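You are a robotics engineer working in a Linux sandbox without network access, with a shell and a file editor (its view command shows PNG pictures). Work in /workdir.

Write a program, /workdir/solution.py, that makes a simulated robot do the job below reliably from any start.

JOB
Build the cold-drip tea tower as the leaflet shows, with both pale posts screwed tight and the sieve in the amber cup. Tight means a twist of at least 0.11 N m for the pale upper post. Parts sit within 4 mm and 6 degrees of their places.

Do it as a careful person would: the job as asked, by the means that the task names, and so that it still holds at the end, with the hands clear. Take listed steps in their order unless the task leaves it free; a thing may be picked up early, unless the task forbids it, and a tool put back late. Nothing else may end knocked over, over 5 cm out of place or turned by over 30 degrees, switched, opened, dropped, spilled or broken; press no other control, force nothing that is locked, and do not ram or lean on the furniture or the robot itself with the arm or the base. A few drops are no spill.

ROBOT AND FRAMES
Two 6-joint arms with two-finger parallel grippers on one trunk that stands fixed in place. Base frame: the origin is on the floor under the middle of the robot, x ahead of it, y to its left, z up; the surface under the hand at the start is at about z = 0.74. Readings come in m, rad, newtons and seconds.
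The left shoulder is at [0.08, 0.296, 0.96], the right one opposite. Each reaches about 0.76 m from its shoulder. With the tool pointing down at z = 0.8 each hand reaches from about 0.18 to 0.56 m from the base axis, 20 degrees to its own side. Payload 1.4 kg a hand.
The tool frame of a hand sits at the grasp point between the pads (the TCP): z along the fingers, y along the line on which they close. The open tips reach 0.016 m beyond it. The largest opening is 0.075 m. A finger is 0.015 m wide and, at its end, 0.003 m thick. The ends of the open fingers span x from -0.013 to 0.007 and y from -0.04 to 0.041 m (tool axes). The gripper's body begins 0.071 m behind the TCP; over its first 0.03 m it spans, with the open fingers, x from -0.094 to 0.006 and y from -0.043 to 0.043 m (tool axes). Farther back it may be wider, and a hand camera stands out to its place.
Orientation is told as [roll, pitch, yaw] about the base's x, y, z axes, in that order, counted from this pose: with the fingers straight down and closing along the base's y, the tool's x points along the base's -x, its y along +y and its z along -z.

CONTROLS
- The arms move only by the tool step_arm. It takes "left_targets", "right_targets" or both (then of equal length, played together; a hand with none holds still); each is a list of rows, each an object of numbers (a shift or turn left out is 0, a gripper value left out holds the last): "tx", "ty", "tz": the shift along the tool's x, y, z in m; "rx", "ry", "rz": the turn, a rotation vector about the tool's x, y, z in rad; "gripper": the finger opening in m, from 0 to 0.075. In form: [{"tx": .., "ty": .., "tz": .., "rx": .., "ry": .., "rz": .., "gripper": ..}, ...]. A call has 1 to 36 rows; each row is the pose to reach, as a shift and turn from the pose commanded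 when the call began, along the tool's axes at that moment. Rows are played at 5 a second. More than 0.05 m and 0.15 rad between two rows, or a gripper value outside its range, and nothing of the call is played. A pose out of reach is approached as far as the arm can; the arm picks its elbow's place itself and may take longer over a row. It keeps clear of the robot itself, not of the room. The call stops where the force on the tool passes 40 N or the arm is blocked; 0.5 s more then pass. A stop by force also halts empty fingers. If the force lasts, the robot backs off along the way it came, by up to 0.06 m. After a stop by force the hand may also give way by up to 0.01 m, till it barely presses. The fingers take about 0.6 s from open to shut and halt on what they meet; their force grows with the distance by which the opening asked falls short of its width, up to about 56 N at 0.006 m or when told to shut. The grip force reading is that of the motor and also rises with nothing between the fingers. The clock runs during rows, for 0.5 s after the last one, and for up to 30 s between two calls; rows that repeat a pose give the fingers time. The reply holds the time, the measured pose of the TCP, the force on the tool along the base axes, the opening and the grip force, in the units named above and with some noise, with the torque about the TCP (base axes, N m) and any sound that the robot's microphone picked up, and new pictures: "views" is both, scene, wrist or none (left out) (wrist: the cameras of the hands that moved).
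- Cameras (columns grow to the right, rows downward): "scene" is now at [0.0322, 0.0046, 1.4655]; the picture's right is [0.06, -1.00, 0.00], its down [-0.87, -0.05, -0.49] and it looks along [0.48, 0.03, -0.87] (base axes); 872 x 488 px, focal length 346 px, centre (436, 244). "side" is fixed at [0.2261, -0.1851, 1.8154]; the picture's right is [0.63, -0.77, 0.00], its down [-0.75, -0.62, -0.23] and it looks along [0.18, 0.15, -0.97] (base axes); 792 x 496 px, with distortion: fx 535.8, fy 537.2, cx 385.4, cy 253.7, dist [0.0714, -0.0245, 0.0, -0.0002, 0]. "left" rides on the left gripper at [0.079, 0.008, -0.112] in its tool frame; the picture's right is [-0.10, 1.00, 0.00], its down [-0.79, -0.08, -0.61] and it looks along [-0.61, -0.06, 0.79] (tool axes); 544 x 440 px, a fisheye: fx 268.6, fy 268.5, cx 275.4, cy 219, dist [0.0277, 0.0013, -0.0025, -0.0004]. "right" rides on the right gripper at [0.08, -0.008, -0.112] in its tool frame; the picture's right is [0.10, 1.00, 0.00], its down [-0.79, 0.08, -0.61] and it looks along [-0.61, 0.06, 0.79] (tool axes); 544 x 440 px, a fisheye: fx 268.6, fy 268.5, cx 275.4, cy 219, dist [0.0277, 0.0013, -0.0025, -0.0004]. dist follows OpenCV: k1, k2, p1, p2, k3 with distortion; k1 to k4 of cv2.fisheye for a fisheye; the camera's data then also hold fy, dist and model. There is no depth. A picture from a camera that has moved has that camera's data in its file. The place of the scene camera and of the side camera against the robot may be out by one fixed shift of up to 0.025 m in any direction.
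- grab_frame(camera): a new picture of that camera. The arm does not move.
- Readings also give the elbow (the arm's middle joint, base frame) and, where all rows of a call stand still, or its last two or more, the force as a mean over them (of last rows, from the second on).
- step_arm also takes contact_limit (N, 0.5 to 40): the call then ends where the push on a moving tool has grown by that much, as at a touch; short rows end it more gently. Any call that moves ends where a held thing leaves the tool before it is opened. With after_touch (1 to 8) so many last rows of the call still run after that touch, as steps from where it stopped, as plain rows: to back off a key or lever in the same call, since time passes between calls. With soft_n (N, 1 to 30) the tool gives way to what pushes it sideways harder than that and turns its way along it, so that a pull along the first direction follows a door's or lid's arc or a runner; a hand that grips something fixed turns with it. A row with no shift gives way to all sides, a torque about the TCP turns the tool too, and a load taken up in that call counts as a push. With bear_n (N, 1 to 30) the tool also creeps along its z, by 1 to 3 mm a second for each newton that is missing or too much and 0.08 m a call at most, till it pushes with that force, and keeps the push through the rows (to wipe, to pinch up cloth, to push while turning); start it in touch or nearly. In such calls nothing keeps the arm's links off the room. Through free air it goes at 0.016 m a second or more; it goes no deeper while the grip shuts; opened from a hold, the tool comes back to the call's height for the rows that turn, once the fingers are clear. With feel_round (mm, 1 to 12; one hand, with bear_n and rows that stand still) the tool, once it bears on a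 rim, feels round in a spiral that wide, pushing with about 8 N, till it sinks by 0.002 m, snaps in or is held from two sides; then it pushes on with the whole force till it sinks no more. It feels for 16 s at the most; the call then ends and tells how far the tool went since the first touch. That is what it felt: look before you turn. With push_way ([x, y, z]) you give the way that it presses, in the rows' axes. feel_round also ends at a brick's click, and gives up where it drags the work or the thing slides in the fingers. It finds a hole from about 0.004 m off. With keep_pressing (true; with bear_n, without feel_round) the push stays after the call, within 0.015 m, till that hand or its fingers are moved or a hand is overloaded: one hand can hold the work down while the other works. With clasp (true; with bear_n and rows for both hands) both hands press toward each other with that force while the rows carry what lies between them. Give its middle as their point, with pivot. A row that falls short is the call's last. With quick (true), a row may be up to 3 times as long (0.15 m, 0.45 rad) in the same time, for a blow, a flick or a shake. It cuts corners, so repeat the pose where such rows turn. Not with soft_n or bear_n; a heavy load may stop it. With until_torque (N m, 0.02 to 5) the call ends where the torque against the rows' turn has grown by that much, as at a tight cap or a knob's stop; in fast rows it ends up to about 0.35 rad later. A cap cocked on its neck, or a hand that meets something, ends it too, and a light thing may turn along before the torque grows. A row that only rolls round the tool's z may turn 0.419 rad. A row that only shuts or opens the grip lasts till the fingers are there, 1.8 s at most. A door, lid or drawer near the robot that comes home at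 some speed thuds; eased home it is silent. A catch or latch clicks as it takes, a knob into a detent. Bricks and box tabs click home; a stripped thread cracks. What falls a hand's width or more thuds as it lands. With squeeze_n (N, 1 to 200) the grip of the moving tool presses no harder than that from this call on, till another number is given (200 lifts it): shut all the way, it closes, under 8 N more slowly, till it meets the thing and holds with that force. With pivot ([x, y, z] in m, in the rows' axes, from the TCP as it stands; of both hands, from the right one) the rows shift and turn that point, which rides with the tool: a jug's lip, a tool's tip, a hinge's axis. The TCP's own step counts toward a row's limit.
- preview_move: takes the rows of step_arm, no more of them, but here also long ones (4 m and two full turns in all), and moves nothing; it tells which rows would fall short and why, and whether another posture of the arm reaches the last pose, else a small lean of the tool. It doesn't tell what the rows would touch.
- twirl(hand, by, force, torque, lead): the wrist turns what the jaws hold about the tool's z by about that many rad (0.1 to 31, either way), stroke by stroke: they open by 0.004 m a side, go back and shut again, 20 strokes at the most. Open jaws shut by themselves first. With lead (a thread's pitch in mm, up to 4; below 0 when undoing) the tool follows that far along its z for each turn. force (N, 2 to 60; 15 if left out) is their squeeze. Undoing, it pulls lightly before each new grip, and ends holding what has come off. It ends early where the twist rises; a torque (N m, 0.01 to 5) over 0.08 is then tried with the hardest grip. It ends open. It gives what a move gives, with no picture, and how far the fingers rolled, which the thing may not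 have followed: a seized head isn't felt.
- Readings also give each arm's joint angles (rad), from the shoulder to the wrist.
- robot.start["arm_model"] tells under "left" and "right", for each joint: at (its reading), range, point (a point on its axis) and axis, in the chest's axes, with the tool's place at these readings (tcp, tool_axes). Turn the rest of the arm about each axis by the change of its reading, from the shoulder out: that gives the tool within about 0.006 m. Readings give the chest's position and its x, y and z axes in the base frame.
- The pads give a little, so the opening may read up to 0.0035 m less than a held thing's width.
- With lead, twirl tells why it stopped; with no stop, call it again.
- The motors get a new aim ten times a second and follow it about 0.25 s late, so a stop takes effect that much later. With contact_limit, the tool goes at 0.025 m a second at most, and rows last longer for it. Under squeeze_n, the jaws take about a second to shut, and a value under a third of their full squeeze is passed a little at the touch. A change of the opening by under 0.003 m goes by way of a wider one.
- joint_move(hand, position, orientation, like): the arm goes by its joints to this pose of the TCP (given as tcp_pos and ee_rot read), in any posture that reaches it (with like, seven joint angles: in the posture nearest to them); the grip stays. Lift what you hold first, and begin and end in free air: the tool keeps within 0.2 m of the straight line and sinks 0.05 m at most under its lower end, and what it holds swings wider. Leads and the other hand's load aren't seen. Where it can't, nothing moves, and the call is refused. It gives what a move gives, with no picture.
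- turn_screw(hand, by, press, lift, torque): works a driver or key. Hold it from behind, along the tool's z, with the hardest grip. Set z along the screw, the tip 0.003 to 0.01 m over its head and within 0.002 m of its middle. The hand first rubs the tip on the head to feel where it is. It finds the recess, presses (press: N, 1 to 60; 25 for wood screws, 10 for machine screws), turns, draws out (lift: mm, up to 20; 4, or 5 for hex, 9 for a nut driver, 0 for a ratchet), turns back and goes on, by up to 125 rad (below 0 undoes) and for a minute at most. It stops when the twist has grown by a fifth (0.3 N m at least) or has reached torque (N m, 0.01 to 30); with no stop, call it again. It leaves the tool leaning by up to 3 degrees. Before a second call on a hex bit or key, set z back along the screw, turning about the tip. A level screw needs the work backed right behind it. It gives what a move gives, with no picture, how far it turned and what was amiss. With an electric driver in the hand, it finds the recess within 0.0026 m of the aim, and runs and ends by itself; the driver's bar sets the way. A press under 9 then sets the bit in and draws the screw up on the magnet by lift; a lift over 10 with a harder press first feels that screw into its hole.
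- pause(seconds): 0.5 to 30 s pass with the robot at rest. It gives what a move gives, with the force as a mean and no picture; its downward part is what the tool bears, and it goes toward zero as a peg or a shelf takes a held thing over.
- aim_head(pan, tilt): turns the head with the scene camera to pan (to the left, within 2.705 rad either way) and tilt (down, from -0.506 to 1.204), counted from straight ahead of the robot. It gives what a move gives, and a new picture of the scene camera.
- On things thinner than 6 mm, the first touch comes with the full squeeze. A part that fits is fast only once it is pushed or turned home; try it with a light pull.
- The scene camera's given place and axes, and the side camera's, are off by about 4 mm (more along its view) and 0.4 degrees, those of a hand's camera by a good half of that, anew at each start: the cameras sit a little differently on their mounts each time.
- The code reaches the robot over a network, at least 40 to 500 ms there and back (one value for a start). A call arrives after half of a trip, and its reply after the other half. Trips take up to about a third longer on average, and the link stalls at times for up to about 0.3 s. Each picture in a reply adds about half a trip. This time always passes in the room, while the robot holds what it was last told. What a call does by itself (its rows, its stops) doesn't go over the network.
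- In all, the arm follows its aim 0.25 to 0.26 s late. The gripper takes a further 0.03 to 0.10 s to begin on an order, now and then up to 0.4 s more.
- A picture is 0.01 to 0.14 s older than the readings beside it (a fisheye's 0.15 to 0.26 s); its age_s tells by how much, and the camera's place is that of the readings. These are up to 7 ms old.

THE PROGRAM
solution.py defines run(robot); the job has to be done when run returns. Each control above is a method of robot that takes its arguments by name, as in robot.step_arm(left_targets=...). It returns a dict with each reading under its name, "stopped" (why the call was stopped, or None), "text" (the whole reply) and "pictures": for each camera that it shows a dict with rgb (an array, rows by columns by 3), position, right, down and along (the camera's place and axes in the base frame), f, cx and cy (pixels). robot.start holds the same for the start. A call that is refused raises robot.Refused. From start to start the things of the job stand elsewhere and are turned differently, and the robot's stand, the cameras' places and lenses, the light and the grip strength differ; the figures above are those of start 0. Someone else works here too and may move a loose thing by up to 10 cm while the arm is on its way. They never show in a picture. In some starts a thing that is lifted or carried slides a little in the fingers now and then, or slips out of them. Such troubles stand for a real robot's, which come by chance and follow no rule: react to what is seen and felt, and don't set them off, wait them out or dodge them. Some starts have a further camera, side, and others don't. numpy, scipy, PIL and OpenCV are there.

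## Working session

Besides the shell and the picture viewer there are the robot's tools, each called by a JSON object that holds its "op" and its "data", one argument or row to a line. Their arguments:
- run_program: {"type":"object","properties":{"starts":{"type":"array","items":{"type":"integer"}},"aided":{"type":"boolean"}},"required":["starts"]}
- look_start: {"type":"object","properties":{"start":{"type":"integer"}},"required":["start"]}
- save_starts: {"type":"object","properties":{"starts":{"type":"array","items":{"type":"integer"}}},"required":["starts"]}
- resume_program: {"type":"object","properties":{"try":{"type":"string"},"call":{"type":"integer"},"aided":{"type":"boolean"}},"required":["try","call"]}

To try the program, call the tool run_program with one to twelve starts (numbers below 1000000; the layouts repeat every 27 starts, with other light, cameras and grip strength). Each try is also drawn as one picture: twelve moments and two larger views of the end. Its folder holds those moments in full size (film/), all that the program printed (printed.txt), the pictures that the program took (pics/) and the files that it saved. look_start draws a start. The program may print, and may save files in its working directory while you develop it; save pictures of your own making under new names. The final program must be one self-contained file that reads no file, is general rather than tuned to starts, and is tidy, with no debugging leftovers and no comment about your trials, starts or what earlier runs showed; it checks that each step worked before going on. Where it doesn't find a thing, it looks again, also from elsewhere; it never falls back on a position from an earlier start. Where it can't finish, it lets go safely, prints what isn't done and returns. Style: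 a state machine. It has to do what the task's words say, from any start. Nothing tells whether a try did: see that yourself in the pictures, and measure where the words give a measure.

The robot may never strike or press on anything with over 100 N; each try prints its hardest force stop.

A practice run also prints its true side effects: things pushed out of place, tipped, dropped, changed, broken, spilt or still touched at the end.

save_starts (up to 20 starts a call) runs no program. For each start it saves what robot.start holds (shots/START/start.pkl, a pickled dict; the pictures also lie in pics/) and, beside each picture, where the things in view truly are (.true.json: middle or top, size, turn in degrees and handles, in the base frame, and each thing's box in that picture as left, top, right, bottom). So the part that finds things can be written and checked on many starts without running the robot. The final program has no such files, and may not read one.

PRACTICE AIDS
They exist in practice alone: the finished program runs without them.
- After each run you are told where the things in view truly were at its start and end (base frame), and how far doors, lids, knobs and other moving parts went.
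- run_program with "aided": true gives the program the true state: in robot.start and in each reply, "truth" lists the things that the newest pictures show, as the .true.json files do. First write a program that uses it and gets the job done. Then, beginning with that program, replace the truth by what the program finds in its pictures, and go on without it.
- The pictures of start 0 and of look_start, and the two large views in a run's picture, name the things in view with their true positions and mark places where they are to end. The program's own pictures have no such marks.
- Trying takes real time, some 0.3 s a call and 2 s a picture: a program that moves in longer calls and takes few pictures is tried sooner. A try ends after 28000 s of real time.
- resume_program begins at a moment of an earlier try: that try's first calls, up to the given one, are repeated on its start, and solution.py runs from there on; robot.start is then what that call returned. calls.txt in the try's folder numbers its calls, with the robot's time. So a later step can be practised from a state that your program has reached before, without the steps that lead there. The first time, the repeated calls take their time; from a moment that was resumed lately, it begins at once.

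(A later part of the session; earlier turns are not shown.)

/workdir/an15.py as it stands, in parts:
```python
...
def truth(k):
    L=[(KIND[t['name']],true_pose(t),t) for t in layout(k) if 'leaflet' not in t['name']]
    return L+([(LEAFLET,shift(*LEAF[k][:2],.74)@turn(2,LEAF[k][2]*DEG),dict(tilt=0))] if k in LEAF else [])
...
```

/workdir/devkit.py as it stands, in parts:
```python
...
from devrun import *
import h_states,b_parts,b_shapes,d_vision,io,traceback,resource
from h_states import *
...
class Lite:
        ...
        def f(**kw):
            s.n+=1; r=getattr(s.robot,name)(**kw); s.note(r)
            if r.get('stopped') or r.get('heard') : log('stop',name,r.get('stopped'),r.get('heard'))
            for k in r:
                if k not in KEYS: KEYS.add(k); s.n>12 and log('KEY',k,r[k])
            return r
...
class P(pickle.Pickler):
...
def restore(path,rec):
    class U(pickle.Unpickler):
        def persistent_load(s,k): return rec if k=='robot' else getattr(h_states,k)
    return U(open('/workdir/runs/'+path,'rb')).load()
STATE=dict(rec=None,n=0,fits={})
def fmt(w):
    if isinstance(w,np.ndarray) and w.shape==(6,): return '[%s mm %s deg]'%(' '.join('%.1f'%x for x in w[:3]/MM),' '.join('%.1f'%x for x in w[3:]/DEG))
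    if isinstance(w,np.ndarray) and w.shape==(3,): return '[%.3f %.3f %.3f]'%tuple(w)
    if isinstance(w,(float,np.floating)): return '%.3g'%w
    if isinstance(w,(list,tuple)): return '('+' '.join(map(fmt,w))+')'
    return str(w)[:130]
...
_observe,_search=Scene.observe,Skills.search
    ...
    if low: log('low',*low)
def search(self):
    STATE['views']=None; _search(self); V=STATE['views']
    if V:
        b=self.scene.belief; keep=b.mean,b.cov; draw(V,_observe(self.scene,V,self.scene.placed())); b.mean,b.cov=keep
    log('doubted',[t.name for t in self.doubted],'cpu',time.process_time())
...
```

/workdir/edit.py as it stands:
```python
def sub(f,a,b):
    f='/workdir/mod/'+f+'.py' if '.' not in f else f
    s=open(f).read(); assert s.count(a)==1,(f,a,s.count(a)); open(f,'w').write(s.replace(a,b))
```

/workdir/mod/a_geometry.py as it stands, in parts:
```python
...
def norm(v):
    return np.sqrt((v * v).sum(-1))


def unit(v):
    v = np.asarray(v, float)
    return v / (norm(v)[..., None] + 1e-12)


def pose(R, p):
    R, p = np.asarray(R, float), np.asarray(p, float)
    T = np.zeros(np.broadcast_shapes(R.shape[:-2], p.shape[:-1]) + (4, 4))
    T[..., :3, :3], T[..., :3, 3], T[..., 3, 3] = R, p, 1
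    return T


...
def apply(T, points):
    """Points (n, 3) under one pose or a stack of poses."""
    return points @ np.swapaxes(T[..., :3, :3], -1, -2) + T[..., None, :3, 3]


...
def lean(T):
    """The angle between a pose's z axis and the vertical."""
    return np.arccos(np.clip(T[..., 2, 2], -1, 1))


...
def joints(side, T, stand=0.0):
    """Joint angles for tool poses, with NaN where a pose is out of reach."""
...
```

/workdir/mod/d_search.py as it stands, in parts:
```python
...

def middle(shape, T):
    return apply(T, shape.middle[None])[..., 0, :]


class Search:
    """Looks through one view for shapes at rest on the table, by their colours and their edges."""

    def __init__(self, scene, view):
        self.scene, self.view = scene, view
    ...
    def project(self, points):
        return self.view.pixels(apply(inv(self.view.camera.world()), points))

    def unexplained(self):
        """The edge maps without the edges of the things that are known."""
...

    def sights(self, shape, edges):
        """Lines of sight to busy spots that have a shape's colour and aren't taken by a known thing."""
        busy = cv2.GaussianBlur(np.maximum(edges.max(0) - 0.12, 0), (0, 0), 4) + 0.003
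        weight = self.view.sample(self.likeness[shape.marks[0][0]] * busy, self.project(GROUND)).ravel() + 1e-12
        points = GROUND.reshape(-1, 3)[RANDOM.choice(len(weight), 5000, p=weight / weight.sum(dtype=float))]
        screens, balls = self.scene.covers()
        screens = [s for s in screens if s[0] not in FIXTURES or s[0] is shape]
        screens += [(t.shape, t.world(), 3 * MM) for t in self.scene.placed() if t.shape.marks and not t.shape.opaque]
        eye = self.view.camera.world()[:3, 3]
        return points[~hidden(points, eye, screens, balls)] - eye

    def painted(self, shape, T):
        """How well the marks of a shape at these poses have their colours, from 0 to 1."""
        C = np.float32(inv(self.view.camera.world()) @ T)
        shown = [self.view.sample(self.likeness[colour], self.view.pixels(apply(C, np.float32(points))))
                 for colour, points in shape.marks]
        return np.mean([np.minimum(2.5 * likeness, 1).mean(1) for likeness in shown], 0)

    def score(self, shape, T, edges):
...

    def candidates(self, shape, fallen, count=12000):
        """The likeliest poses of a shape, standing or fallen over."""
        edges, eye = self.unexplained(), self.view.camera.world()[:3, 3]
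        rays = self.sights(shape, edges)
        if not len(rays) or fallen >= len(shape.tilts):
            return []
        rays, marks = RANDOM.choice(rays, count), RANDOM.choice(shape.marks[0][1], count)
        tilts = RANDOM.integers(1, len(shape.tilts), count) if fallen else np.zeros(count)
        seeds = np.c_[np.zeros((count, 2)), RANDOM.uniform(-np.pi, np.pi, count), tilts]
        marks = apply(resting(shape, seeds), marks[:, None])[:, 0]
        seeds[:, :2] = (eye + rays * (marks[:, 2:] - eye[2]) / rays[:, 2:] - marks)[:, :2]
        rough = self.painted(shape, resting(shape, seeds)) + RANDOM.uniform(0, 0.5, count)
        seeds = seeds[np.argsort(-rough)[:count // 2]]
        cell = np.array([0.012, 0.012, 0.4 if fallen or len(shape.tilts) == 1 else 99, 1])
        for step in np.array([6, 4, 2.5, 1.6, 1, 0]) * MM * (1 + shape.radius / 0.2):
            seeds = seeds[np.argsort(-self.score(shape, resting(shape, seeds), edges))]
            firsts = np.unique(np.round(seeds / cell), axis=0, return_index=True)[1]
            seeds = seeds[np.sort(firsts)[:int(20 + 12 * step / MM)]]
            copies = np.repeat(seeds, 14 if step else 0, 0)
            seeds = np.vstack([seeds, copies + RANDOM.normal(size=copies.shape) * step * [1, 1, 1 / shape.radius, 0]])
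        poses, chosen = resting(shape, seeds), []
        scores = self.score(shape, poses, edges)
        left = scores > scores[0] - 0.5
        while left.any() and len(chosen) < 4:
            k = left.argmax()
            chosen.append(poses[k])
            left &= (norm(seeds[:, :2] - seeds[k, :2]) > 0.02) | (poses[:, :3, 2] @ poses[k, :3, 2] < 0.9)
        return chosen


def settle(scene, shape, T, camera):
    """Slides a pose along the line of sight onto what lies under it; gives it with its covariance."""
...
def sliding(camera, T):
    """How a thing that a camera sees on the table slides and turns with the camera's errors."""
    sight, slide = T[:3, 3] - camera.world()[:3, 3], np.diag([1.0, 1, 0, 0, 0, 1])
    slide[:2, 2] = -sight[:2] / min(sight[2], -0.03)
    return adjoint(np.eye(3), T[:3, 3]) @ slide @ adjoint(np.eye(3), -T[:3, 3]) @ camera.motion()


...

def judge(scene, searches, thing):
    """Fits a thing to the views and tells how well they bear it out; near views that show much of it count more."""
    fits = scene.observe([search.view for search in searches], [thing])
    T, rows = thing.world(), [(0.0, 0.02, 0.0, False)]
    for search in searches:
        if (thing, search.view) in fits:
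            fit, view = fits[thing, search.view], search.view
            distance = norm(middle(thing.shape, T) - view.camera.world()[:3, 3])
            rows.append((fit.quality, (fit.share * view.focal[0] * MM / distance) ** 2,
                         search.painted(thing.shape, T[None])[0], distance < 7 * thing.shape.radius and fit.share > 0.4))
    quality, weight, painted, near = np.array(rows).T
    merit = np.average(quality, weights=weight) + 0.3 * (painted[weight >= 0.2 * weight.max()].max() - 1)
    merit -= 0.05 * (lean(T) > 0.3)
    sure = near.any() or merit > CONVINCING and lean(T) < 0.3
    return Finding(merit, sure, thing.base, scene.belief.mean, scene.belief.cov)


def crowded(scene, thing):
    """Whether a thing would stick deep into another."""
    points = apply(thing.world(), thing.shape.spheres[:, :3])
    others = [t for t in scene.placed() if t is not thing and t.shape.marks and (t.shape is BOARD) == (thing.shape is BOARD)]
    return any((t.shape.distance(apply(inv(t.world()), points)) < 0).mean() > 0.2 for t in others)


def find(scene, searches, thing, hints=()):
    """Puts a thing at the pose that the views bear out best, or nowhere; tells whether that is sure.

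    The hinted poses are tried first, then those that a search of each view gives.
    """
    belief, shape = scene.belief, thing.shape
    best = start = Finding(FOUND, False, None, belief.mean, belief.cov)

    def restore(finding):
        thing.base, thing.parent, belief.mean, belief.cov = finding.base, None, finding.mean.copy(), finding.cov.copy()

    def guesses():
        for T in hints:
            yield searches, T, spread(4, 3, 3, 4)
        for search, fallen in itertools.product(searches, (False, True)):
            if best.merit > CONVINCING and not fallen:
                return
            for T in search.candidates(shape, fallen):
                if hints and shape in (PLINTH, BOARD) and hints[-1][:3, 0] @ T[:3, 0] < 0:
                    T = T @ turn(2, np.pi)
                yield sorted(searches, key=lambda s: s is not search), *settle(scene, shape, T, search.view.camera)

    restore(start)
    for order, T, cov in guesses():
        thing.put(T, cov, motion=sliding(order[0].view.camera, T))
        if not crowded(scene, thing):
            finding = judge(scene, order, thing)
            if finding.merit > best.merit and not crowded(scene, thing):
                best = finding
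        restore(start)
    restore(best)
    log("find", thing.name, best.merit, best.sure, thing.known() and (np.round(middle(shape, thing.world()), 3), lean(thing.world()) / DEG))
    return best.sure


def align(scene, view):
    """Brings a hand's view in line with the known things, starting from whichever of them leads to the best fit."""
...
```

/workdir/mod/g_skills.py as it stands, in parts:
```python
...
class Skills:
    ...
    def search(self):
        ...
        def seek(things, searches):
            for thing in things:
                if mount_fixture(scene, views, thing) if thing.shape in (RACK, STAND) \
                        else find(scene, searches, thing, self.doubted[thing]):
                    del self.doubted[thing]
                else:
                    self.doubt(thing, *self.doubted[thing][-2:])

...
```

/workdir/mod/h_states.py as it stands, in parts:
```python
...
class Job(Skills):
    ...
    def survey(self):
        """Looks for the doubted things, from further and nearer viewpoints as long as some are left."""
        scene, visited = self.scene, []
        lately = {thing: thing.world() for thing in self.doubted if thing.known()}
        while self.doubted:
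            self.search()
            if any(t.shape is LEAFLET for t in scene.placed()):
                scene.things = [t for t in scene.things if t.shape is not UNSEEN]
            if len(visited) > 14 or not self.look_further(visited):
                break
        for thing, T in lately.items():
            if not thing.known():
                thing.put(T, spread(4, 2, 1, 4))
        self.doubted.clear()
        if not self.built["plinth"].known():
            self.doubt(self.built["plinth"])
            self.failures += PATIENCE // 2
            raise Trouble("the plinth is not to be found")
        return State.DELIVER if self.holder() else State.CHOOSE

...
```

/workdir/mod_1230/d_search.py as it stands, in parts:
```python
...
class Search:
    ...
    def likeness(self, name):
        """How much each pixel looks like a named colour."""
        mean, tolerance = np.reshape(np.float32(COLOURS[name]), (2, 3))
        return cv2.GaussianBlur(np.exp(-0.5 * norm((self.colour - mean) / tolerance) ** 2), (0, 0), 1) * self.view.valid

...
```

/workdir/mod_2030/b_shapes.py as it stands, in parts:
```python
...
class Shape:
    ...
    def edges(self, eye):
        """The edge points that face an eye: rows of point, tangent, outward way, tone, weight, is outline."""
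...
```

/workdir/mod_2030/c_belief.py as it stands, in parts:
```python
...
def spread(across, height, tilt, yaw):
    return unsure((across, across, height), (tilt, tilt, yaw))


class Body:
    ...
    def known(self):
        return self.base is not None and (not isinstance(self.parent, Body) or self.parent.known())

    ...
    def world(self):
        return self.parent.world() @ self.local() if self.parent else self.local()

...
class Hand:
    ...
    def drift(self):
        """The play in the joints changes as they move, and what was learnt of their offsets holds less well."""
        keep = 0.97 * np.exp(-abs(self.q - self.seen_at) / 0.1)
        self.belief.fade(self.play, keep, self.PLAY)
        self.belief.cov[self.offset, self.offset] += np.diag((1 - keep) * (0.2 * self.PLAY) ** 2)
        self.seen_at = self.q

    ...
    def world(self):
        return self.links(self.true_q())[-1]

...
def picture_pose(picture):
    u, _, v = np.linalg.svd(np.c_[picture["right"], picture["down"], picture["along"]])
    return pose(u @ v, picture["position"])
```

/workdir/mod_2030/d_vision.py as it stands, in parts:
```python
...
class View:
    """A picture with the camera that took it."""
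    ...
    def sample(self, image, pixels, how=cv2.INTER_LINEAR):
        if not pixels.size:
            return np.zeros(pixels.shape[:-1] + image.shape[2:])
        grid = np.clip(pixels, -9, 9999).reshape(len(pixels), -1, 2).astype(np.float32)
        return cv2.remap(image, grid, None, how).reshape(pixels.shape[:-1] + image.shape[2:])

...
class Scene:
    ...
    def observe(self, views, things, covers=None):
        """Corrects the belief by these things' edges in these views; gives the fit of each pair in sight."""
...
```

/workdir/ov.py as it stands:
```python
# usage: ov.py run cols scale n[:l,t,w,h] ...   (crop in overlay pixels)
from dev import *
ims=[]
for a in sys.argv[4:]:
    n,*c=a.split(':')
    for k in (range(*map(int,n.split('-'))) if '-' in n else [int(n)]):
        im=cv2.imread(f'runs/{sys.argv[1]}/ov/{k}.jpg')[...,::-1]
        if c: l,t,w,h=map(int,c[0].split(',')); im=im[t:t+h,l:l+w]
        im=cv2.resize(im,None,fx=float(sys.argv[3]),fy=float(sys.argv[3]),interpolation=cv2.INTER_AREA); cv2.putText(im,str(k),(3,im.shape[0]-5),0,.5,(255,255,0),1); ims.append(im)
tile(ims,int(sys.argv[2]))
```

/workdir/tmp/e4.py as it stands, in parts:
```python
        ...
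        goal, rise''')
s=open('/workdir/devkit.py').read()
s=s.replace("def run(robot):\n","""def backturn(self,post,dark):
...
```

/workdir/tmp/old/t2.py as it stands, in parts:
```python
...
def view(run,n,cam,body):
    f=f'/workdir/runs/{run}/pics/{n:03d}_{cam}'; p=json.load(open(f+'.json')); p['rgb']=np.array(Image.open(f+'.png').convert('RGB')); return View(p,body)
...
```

```bash
cd /workdir; cat > replay.py <<'E'
# replays the searches of a survey on recorded pictures: python3 replay.py RUN CK [max]
import os; os.environ['OMP_NUM_THREADS']=os.environ['OPENBLAS_NUM_THREADS']='1'
from devkit import *
import devkit,d_search,g_skills
def pic(f):
    p=json.load(open(f[:-3]+'json')); p['rgb']=cv2.imread(f)[...,::-1].copy(); return p
def load(run,c):
    j=restore(f'{run}/ck/{c}.pkl',None); P={int(os.path.basename(f).split('_')[0]):f for f in glob.glob(f'runs/{run}/pics/*.png')}
    st={s:picture_pose(json.load(open(f'runs/{run}/pics/000_{s}.json'))) for s in SIDE}
    trip=[n for n in sorted(P) if n>c and 'scene' in P[n] and 'left' in P.get(n+1,'') and 'right' in P.get(n+2,'')]
    def views(n):
        out=[View(pic(P[n]),j.scene.head)]
        for k,h in enumerate(j.hands):
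            p=pic(P[n+1+k]); mount=pose(np.c_[unit([-.10*SIDE[h.side],1,0]),unit([-.79,-.08*SIDE[h.side],-.61]),unit([-.61,-.06*SIDE[h.side],.79])],[.0795,.008*SIDE[h.side],-.112])
            if h.side not in M: M[h.side]=inv(h.read)@picture_pose(p)
            h.read=picture_pose(p)@inv(M[h.side]); h.q=joints(h.side,h.read); h.drift(); out.append(View(p,h.camera))
        return out
    M={}
    return j,trip,views
def truths(run,c,name):
    T=pickle.load(open(f'runs/{run}/truth.pkl','rb')); return [(n,fmt(p),t,y) for n,nm,p,t,y in T if name in nm and c<n<c+6][-2:]
if __name__=='__main__':
    run,c=sys.argv[1],int(sys.argv[2]); j,trip,views=load(run,c)
    d_search.log=lambda *w:print(*map(fmt,w),end=' | ')
    for t in j.doubted: print(t.name,truths(run,c,t.name.split()[0]))
    for n in trip[:int(sys.argv[3]) if len(sys.argv)>3 else 3]:
        j.arms.views=lambda c:views(n); t0=time.process_time(); j.search(); print(n,'cpu %.0f'%(time.process_time()-t0),flush=True)
        if not j.doubted: break
E
python3 replay.py 028_start512 451 3 > tmp/l1.txt 2>&1 & ls runs/028_start500/ck | grep -E "^227"; python3 replay.py 028_start500 2275 2; wait; cat tmp/l1.txt; python3 - <<'E'
import pickle,numpy as np
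T=pickle.load(open('runs/028_start500/truth.pkl','rb'))
last=set()
for n,name,c,t,y in T:
    if 'pale' in name and 2260<n<2440:
        k=(tuple(np.round(c,2)),t//10)
        if k not in last: print(n,c,t,y)
        last.add(k)
E
```

```text
2271.pkl
2273.pkl
2275.pkl
pale post [(2280, '[0.447 0.264 0.759]', 90, -175.0), (2280, '[0.410 0.208 0.765]', 82, 80.0)]
find pale post 0.45 False False | 2276 cpu 19
amber cup [(455, '[0.451 0.124 0.770]', 180, 150.0), (456, '[0.451 0.124 0.770]', 180, 150.0)]
find amber cup 0.475 False ([0.453 0.121 0.769] 179) | 485 cpu 13
find amber cup 0.45 False False | 491 cpu 15
find amber cup 0.539 False ([0.452 0.121 0.769] 179) | 497 cpu 9
2261 [0.45  0.265 0.76 ] 89 13.0
2261 [0.42  0.209 0.765] 82 77.0
2269 [0.447 0.264 0.759] 90 -176.0
2269 [0.418 0.209 0.796] 82 75.0
2272 [0.41  0.208 0.765] 82 80.0
2341 [0.446 0.265 0.791] 90 0.0
2344 [0.409 0.119 0.932] 2 91.0
2344 [0.409 0.204 0.765] 82 80.0
2349 [0.409 0.117 0.924] 1 91.0
2357 [0.41  0.116 0.914] 1 91.0
2362 [0.409 0.117 0.813] 0 91.0Traceback (most recent call last):
  File "/workdir/replay.py", line 27, in <module>
    j.arms.views=lambda c:views(n); t0=time.process_time(); j.search(); print(n,'cpu %.0f'%(time.process_time()-t0),flush=True)
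                                                            ~~~~~~~~^^
  File "/workdir/mod/g_skills.py", line 106, in search
    align(scene, view)
    ~~~~~^^^^^^^^^^^^^
  File "/workdir/mod/d_search.py", line 240, in align
    fits = scene.observe([view], sorted(things, key=lambda t: norm(t.world()[:3, 3] - first.world()[:3, 3])))
  File "/workdir/mod/d_vision.py", line 244, in observe
    match = Match(view, thing.shape, T, *(covers or self.covers(thing)))
  File "/workdir/mod/d_vision.py", line 93, in __init__
    rows = rows[::max(1, int(2.5 / apart))]
                         ~~~^^^^^^^^^^^^^
ValueError: cannot convert float NaN to integer
```

```bash
cd /workdir; ls runs/028_start512/pics | grep png | awk -F_ '$1>440 && $1<500' | tr '\n' ' '; echo; sed -n 446,462p runs/028_start512/calls.txt | tr '\n' ';'; echo;  ls runs/028_start500/pics | grep png | awk -F_ '$1>2265 && $1<2300' | tr '\n' ' '; sed -n 2270,2286p runs/028_start500/calls.txt | tr '\n' ';'; df -h /workdir | tail -1
```

```text
444_right.png 445_left.png 452_right.png 453_left.png 457_right.png 458_left.png 460_scene.png 464_scene.png 466_left.png 469_left.png 472_left.png 478_left.png 485_scene.png 486_left.png 487_right.png 491_scene.png 492_left.png 493_right.png 497_scene.png 498_left.png 499_right.png 
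446 860.3 s grab_frame;447 863.7 s step_arm;448 866.9 s step_arm;449 869.8 s pause;450 871.1 s step_arm;451 872.3 s step_arm;452 873.7 s pause;453 874.2 s grab_frame;454 874.7 s grab_frame;455 875.2 s grab_frame;456 894.9 s step_arm;457 898.1 s step_arm;458 899.6 s pause;459 900.0 s grab_frame;460 900.6 s grab_frame;461 901.1 s grab_frame;462 921.4 s step_arm;
2266_scene.png 2267_left.png 2268_right.png 2271_scene.png 2272_left.png 2273_right.png 2276_scene.png 2277_left.png 2278_right.png 2281_scene.png 2282_left.png 2283_right.png 2285_scene.png 2287_scene.png 2290_scene.png 2292_left.png 2295_left.png 2298_left.png 2270 4391.4 s pause;2271 4391.5 s grab_frame;2272 4395.2 s step_arm;2273 4396.4 s step_arm;2274 4399.0 s pause;2275 4400.1 s step_arm;2276 4401.2 s pause;2277 4401.4 s grab_frame;2278 4401.6 s grab_frame;2279 4401.8 s grab_frame;2280 4424.2 s step_arm;2281 4426.1 s step_arm;2282 4427.3 s pause;2283 4427.4 s grab_frame;2284 4427.6 s grab_frame;2285 4427.9 s grab_frame;2286 4450.7 s step_arm;/dev/vda        252G  6.2G   75G   8% /
```

```bash
cd /workdir; python3 - <<'E'
from edit import sub
sub('replay.py',"""P={int(os.path.basename(f).split('_')[0]):f for f in glob.glob(f'runs/{run}/pics/*.png')}
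""","""F=sorted(glob.glob(f'runs/{run}/pics/*.png'),key=lambda f:int(os.path.basename(f).split('_')[0]))
    F=[f for f in F if '/000_' not in f]; C=[int(l.split()[0]) for l in open(f'runs/{run}/calls.txt') if 'grab_frame' in l or 'aim_head' in l]; assert len(C)==len(F),(len(C),len(F)); P=dict(zip(C,F))
""")
E
python3 replay.py 028_start512 451 4 > tmp/l1.txt 2>&1 & python3 replay.py 028_start500 2275 3; wait; cat tmp/l1.txt; python3 ov.py 028_start500 2 0.6 723 724 727 730
```

```text
pale post [(2280, '[0.447 0.264 0.759]', 90, -175.0), (2280, '[0.410 0.208 0.765]', 82, 80.0)]
find pale post 0.45 False False | 2277 cpu 16
find pale post 0.472 False ([0.885 0.328 0.741] 93.4) | 2283 cpu 16
find pale post 0.514 False ([0.813 0.703 0.752] 88.4) | 2289 cpu 18
amber cup [(455, '[0.451 0.124 0.770]', 180, 150.0), (456, '[0.451 0.124 0.770]', 180, 150.0)]
find amber cup 0.475 False ([0.453 0.121 0.769] 179) | 453 cpu 14
find amber cup 0.45 False False | 459 cpu 14
find amber cup 0.539 False ([0.452 0.121 0.769] 179) | 465 cpu 11
find amber cup 0.613 False ([0.453 0.122 0.769] 179) | 470 cpu 12
```

View /workdir/tmp/m.png

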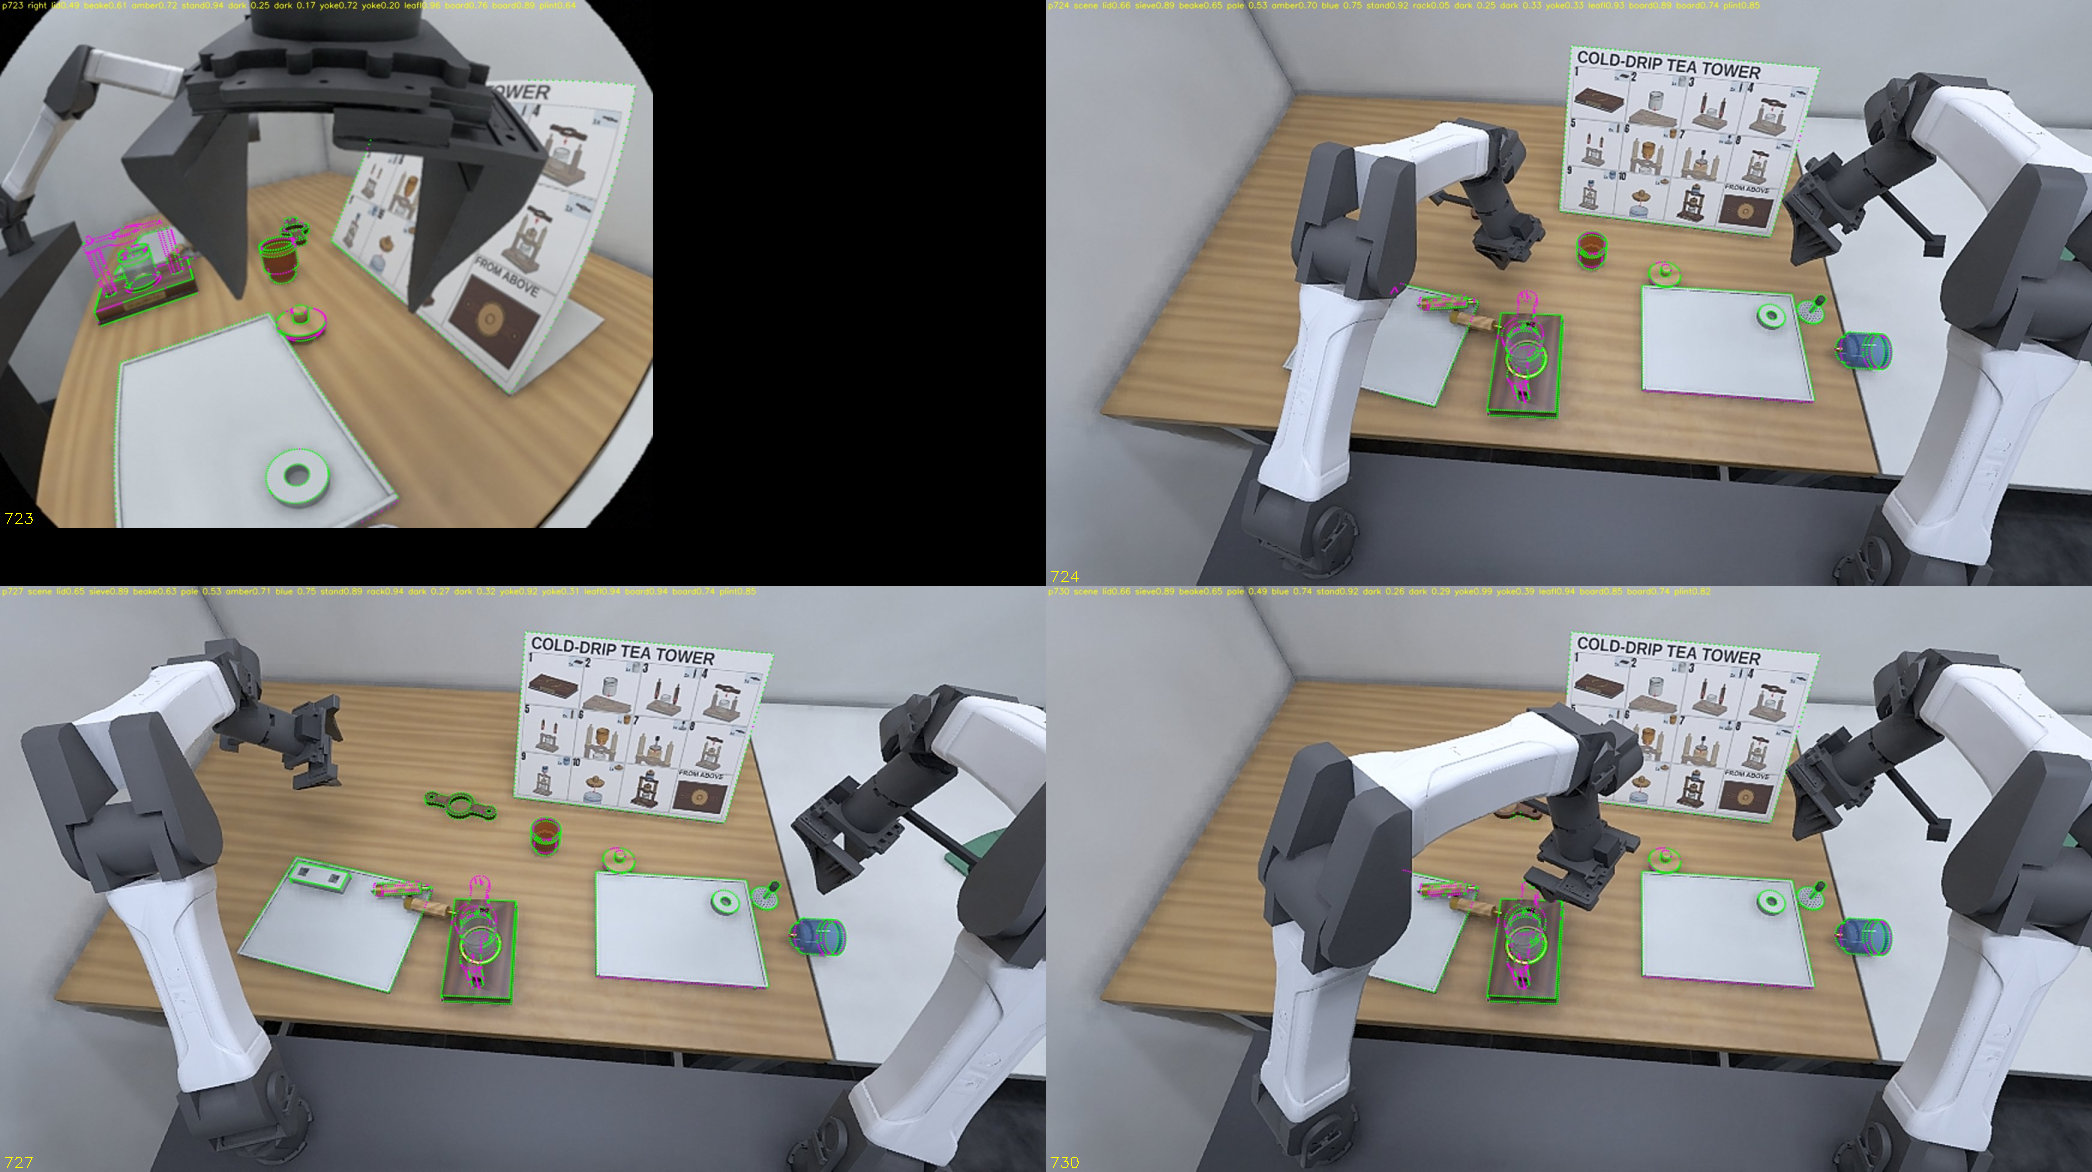

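```bash
cd /workdir; cat > an37.py <<'E'
from replay import *
run,c,k=sys.argv[1],int(sys.argv[2]),int(sys.argv[3]); j,trip,views=load(run,c); sc=j.scene; thing=list(j.doubted)[0]; thing.base=None; shape=thing.shape
for n in trip[:k+1]: V=views(n)
for v in V[1:]: align(sc,v)
S=[Search(sc,v) for v in V]; b=sc.belief; keep=b.mean.copy(),b.cov.copy()
print(truths(run,c,thing.name.split()[0]))
for s in S:
    C=s.candidates(shape,True)
    for T in C:
        sco=s.score(shape,T[None],s.unexplained())[0]
        U,cov=settle(sc,shape,T,s.view.camera); thing.put(U,cov,motion=sliding(s.view.camera,U)); cr=crowded(sc,thing)
        f=judge(sc,sorted(S,key=lambda x:x is not s),thing); fits=sc.observe(V,[thing])
        print(s.view.camera.name,fmt(middle(shape,T)),'%.2f'%sco,fmt(middle(shape,U)),fmt(U[:3,2]),cr,'->',fmt(middle(shape,thing.world())),'%.0f'%(lean(thing.world())/DEG),'%.2f'%f.merit,crowded(sc,thing),[(v.camera.name[0],'%.2f/%.2f'%(x.quality,x.share),'%.2f'%S[V.index(v)].painted(shape,thing.world()[None])[0]) for (t,v),x in fits.items()])
        thing.base=None; b.mean,b.cov=keep[0].copy(),keep[1].copy()
E
python3 an37.py 028_start500 2275 1 > tmp/l1.txt & python3 an37.py 028_start500 2275 0; wait; cat tmp/l1.txt
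```

```text
[(2280, '[0.447 0.264 0.759]', 90, -175.0), (2280, '[0.410 0.208 0.765]', 82, 80.0)]
scene [0.415 0.206 0.751] 2.12 [0.415 0.206 0.751] [-0.187 -0.982 0.000] False -> [0.409 0.201 0.764] 82 0.68 False [('s', '0.73/0.97', '1.00'), ('l', '0.80/0.90', '0.84'), ('r', '0.75/0.46', '0.80')]
scene [0.491 0.706 0.751] 2.02 [0.491 0.706 0.751] [-0.046 -0.999 0.000] False -> [0.491 0.708 0.749] 92 0.44 False [('s', '0.60/0.98', '1.00')]
scene [0.814 0.703 0.751] 1.98 [0.814 0.703 0.751] [-0.115 -0.993 0.000] False -> [0.812 0.705 0.753] 87 0.38 False [('s', '0.68/0.93', '1.00'), ('r', '0.16/0.95', '0.31')]
scene [0.863 0.127 0.751] 1.93 [0.863 0.127 0.751] [0.038 -0.999 0.000] False -> [0.865 0.120 0.750] 93 0.34 False [('s', '0.63/1.00', '1.00'), ('r', '0.22/1.00', '0.00')]
left [0.605 -0.269 0.751] 1.82 [0.605 -0.269 0.751] [0.022 1.000 0.000] False -> [0.605 -0.269 0.751] 90 0.28 False [('s', '0.49/0.98', '1.00'), ('l', '0.38/0.98', '1.00'), ('r', '0.11/0.97', '1.00')]
left [0.623 -0.210 0.751] 1.78 [0.623 -0.210 0.751] [-0.073 -0.997 0.000] False -> [0.623 -0.210 0.751] 90 0.28 False [('s', '0.41/1.00', '1.00'), ('l', '0.41/0.90', '1.00'), ('r', '0.28/0.98', '1.00')]
left [0.623 -0.296 0.751] 1.77 [0.623 -0.296 0.751] [0.162 0.987 0.000] False -> [0.623 -0.296 0.751] 90 0.27 False [('s', '0.29/0.97', '1.00'), ('l', '0.36/1.00', '1.00'), ('r', '0.31/0.97', '1.00')]
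left [0.637 -0.313 0.751] 1.73 [0.637 -0.313 0.751] [-0.141 -0.990 0.000] False -> [0.658 -0.305 0.746] 96 0.10 True [('s', '0.60/0.97', '0.03'), ('l', '0.53/0.78', '0.03'), ('r', '0.39/0.95', '0.02')]
right [0.570 0.208 0.751] 2.08 [0.570 0.208 0.751] [0.066 0.998 0.000] False -> [0.578 0.204 0.753] 92 -0.00 False [('l', '0.03/0.81', '1.00'), ('r', '0.43/0.78', '1.00')]
right [0.460 0.111 0.751] 2.07 [0.460 0.111 0.751] [0.044 0.999 0.000] False -> [0.460 0.111 0.751] 90 0.26 False [('s', '0.37/0.41', '1.00'), ('l', '0.34/0.57', '0.56'), ('r', '0.44/0.90', '1.00')]
right [0.566 0.193 0.751] 1.96 [0.566 0.193 0.751] [-0.190 -0.982 0.000] False -> [0.566 0.193 0.751] 90 0.00 False [('s', '0.49/0.14', '0.01'), ('l', '0.05/0.88', '1.00'), ('r', '0.40/0.59', '1.00')]
right [0.240 -0.001 0.751] 1.95 [0.240 -0.001 0.751] [0.016 1.000 0.000] False -> [0.240 -0.001 0.751] 90 0.30 False [('s', '0.26/1.00', '0.91'), ('r', '0.49/0.93', '1.00')]
[(2280, '[0.447 0.264 0.759]', 90, -175.0), (2280, '[0.410 0.208 0.765]', 82, 80.0)]
scene [0.414 0.204 0.751] 2.13 [0.414 0.204 0.751] [-0.183 -0.983 0.000] False -> [0.409 0.201 0.764] 82 0.67 False [('s', '0.71/0.97', '1.00'), ('l', '0.74/0.93', '0.84')]
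scene [0.875 0.326 0.751] 1.95 [0.875 0.326 0.751] [-0.038 -0.999 0.000] False -> [0.885 0.329 0.741] 95 0.47 False [('s', '0.58/0.96', '1.00'), ('l', '0.53/0.74', '1.00')]
scene [0.705 0.423 0.751] 1.93 [0.705 0.423 0.751] [0.164 -0.986 0.000] False -> [0.704 0.422 0.752] 91 0.37 False [('s', '0.51/0.98', '1.00'), ('l', '0.03/0.17', '0.00')]
scene [0.675 0.455 0.751] 1.93 [0.675 0.455 0.751] [0.154 0.988 0.000] False -> [0.673 0.452 0.752] 89 0.47 False [('s', '0.60/0.97', '1.00')]
left [0.252 0.206 0.751] 1.94 [0.252 0.206 0.751] [-0.138 -0.990 0.000] False -> [0.251 0.204 0.750] 92 0.36 False [('s', '0.28/0.99', '1.00'), ('l', '0.63/0.83', '1.00'), ('r', '0.24/0.42', '0.96')]
left [0.927 0.025 0.751] 1.91 [0.927 0.025 0.751] [-0.077 -0.997 0.000] False -> [0.927 0.023 0.751] 91 0.38 False [('s', '0.20/1.00', '0.00'), ('l', '0.61/0.93', '1.00')]
left [0.930 0.067 0.751] 1.91 [0.930 0.067 0.751] [0.039 0.999 0.000] False -> [0.923 0.064 0.755] 89 0.37 False [('s', '0.15/1.00', '0.00'), ('l', '0.61/0.98', '1.00')]
left [0.928 0.036 0.751] 1.91 [0.928 0.036 0.751] [0.027 1.000 0.000] False -> [0.923 0.034 0.753] 90 0.37 False [('s', '0.21/1.00', '0.00'), ('l', '0.63/0.98', '1.00')]
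right [0.231 0.062 0.751] 2.00 [0.231 0.062 0.751] [0.017 -1.000 0.000] False -> [0.230 0.064 0.748] 90 0.31 False [('s', '0.32/0.96', '0.90'), ('l', '0.78/0.36', '0.12'), ('r', '0.37/0.95', '1.00')]
right [0.234 0.099 0.751] 2.00 [0.234 0.099 0.751] [-0.013 -1.000 0.000] False -> [0.246 0.103 0.765] 85 0.41 False [('s', '0.46/0.95', '0.70'), ('l', '0.32/0.47', '0.03'), ('r', '0.55/0.98', '1.00')]
right [0.234 0.057 0.751] 1.99 [0.234 0.057 0.751] [-0.092 0.996 0.000] False -> [0.237 0.055 0.752] 93 0.28 False [('s', '0.31/1.00', '0.86'), ('l', '0.61/0.34', '0.15'), ('r', '0.43/0.90', '1.00')]
right [0.231 0.029 0.751] 1.95 [0.231 0.029 0.751] [0.011 -1.000 0.000] False -> [0.235 0.028 0.752] 88 0.32 False [('s', '0.30/1.00', '0.94'), ('l', '0.68/0.29', '0.31'), ('r', '0.39/0.98', '1.00')]
```

```bash
cd /workdir; grep -n "0.2 for t" mod/d_search.py; cat > an38.py <<'E'
from replay import *
run,c,k=sys.argv[1],int(sys.argv[2]),int(sys.argv[3]); j,trip,views=load(run,c); sc=j.scene; thing=list(j.doubted)[0]; thing.base=None; shape=thing.shape
for n in trip[:k+1]: V=views(n)
for v in V[1:]: align(sc,v)
S=[Search(sc,v) for v in V]; P=np.array(list(map(float,sys.argv[4].split(','))))
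for s in S:
    print(s.view.camera.name,[next((i for i,T in enumerate(s.candidates(shape,True)) if norm(middle(shape,T)[:2]-P)<.022),'-') for _ in range(10)])
E
python3 an38.py 028_start500 2275 1 .41,.205 > tmp/l1.txt & python3 an38.py 028_start500 2275 0 .41,.205; wait; cat tmp/l1.txt
```

```text
195:    return any((t.shape.distance(apply(inv(t.world()), points)) < 0).mean() > 0.2 for t in others)
scene [0, '-', '-', '-', '-', '-', '-', 0, 0, '-']
left ['-', '-', '-', '-', '-', '-', '-', '-', '-', '-']
right ['-', '-', '-', '-', '-', '-', '-', '-', '-', '-']
scene [0, '-', '-', 0, '-', '-', '-', '-', '-', '-']
left ['-', '-', '-', '-', '-', '-', '-', '-', '-', '-']
right ['-', '-', '-', '-', '-', '-', '-', '-', '-', '-']
```

```bash
cd /workdir; python3 - <<'E'
from edit import sub
sub('d_search','''    def sights(self, shape, edges):
        """Lines of sight to busy spots that have a shape's colour and aren't taken by a known thing."""
        busy = cv2.GaussianBlur(np.maximum(edges.max(0) - 0.12, 0), (0, 0), 4) + 0.003
        weight = self.view.sample(self.likeness[shape.marks[0][0]] * busy, self.project(GROUND)).ravel() + 1e-12
''','''    def sights(self, shape, edges, lately):
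        """Lines of sight to busy spots that have a shape's colour and aren't taken by a known thing."""
        busy = cv2.GaussianBlur(np.maximum(edges.max(0) - 0.12, 0), (0, 0), 4) + 0.003
        weight = self.view.sample(self.likeness[shape.marks[0][0]] * busy, self.project(GROUND))
        weight = (weight * (np.exp(-0.5 * (strayed(GROUND, lately) / 0.08) ** 2) + 0.03)).ravel() + 1e-12
''')
sub('d_search','''def middle(shape, T):
    return apply(T, shape.middle[None])[..., 0, :]
''','''def middle(shape, T):
    return apply(T, shape.middle[None])[..., 0, :]


def strayed(points, lately):
    """How far points lie beyond the surroundings of the pose that a thing had lately, if there is one."""
    return 0.0 if lately is None else np.maximum(norm(points[..., :2] - lately[:2, 3]) - 0.08, 0)
''')
sub('d_search','''    def candidates(self, shape, fallen, count=12000):''','''    def candidates(self, shape, fallen, lately, count=12000):''')
sub('d_search','''rays = self.sights(shape, edges)''','''rays = self.sights(shape, edges, lately)''')
sub('d_search','''def judge(scene, searches, thing):''','''def judge(scene, searches, thing, lately):''')
sub('d_search','''    merit -= 0.05 * (lean(T) > 0.3)
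''','''    merit -= 0.05 * (lean(T) > 0.3) + 0.2 * strayed(T[:3, 3], lately)
''')
sub('d_search','''def find(scene, searches, thing, hints=()):''','''def find(scene, searches, thing, hints, lately):''')
sub('d_search','''    The hinted poses are tried first, then those that a search of each view gives.
''','''    The hinted poses are tried first, then those that a search of each view gives, mostly near where it was lately.
''')
sub('d_search','''search.candidates(shape, fallen):''','''search.candidates(shape, fallen, lately):''')
sub('d_search','''judge(scene, order, thing)''','''judge(scene, order, thing, lately)''')
sub('g_skills','''    def search(self):
''','''    def search(self, lately):
''')
sub('g_skills','''find(scene, searches, thing, self.doubted[thing]):''','''find(scene, searches, thing, self.doubted[thing], lately.get(thing)):''')
sub('h_states','''        lately = {thing: thing.world() for thing in self.doubted if thing.known()}
        while self.doubted:
            self.search()
''','''        lately = {thing: hints[0] for thing, hints in self.doubted.items() if hints}
        resting = [thing for thing in self.doubted if thing.known()]
        while self.doubted:
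            self.search(lately)
''')
sub('h_states','''        for thing, T in lately.items():
            if not thing.known():
                thing.put(T, spread(4, 2, 1, 4))
''','''        for thing in resting:
            if not thing.known():
                thing.put(lately[thing], spread(4, 2, 1, 4))
''')
sub('h_states','resting = [','standing = [');sub('h_states','for thing in resting:','for thing in standing:')
sub('devkit.py','''def search(self):
    STATE['views']=None; _search(self)''','''def search(self,lately):
    STATE['views']=None; _search(self,lately)''')
sub('fake.py','def search(self):','def search(self,lately):')
sub('replay.py','j.search();','j.search(L);')
sub('replay.py',"    for t in j.doubted: print","    L={t:h[0] for t,h in j.doubted.items() if h}\n    for t in j.doubted: print")
sub('an38.py','s.candidates(shape,True)','s.candidates(shape,True,j.doubted[thing][0])')
sub('an37.py','s.candidates(shape,True)','s.candidates(shape,True,j.doubted[thing][0])')
sub('an37.py','is not s),thing)','is not s),thing,None)')
E
(python3 an38.py 028_start500 2275 1 .41,.205; python3 an38.py 028_start500 2275 0 .41,.205) > tmp/l1.txt &  python3 an37.py 028_start512 451 3; wait; cat tmp/l1.txt
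```

```text
[(455, '[0.451 0.124 0.770]', 180, 150.0), (456, '[0.451 0.124 0.770]', 180, 150.0)]
scene [0.451 0.122 0.770] 2.85 [0.451 0.122 0.770] [0.000 0.000 -1.000] False -> [0.453 0.122 0.769] 179 0.61 False [('s', '0.63/1.00', '1.00'), ('l', '0.70/1.00', '0.99')]
scene [0.442 0.120 0.767] 2.82 [0.442 0.120 0.767] [0.991 0.132 0.000] False -> [0.447 0.120 0.761] 103 0.29 False [('s', '0.59/1.00', '1.00'), ('l', '0.24/1.00', '0.91')]
left [0.452 0.123 0.770] 2.90 [0.452 0.123 0.770] [-0.000 0.000 -1.000] False -> [0.453 0.122 0.769] 179 0.60 False [('s', '0.63/1.00', '1.00'), ('l', '0.70/1.00', '0.99')]
right [0.623 -0.301 0.767] 0.81 [0.623 -0.301 0.767] [0.560 0.828 0.000] True -> [0.623 -0.301 0.767] 90 0.01 True [('s', '0.48/1.00', '0.00'), ('l', '0.41/1.00', '0.00'), ('r', '0.35/1.00', '0.01')]
right [0.628 -0.306 0.768] 0.79 [0.628 -0.306 0.768] [-0.191 -0.959 0.208] True -> [0.626 -0.306 0.767] 81 0.11 True [('s', '0.54/1.00', '0.00'), ('l', '0.27/1.00', '0.00'), ('r', '0.43/1.00', '0.00')]
right [0.628 -0.317 0.767] 0.78 [0.628 -0.317 0.767] [0.139 0.990 0.000] True -> [0.630 -0.319 0.769] 91 0.08 True [('s', '0.56/0.92', '0.00'), ('l', '0.36/1.00', '0.01'), ('r', '0.44/1.00', '0.01')]
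right [0.469 -0.370 0.767] 0.72 [0.469 -0.370 0.767] [-0.995 -0.101 0.000] False -> [0.469 -0.370 0.767] 90 -0.03 False [('s', '0.35/0.90', '0.02'), ('l', '0.47/0.30', '0.19'), ('r', '0.32/0.90', '0.02')]
scene [0, '-', '-', 0, 0, '-', 0, '-', 0, '-']
left ['-', '-', '-', '-', '-', '-', '-', '-', '-', '-']
right ['-', '-', '-', '-', '-', '-', '-', '-', '-', '-']
scene [0, 0, 0, 0, 0, 0, 0, 0, 0, 0]
left [2, '-', '-', 2, 3, '-', '-', '-', '-', '-']
right ['-', '-', '-', '-', '-', '-', '-', '-', '-', '-']
```

```bash
cd /workdir; python3 lie.py "first pale" 1 24 > tmp/l1.txt & python3 lie.py "second dark" 1 24 show; wait; cat tmp/l1.txt
```

```text
second dark 90.0 s-1.5! s-3.9 s-3.1 d-2.7 X(0.67,0.33,False) s-2.1 d-2.3! X(0.43,0.29,True) X(0.45,0.27,True) X(0.40,0.15,True) d-1.2 s-1.5 d-1.4 s-1.9! X(0.40,0.20,True) X(0.41,0.22,False) s-3.8 X(0.34,0.22,False) s-3.7 s-2.6 s-1.7 s-1.6 X(0.51,0.21,False) s-1.4 cpu 44
first pale 90.0 d-0.5 d-0.5 d-0.5 d-0.5 d-0.5 d-0.5 d-0.5 d-0.5 d-0.5 d-0.5 d-0.5 d-0.6 d-0.5 d-0.5 d-0.5 d-0.5 d-0.5 d-0.5 d-0.5 d-0.5 d-0.5 d-0.5 d-0.5 d-0.6 cpu 15
```

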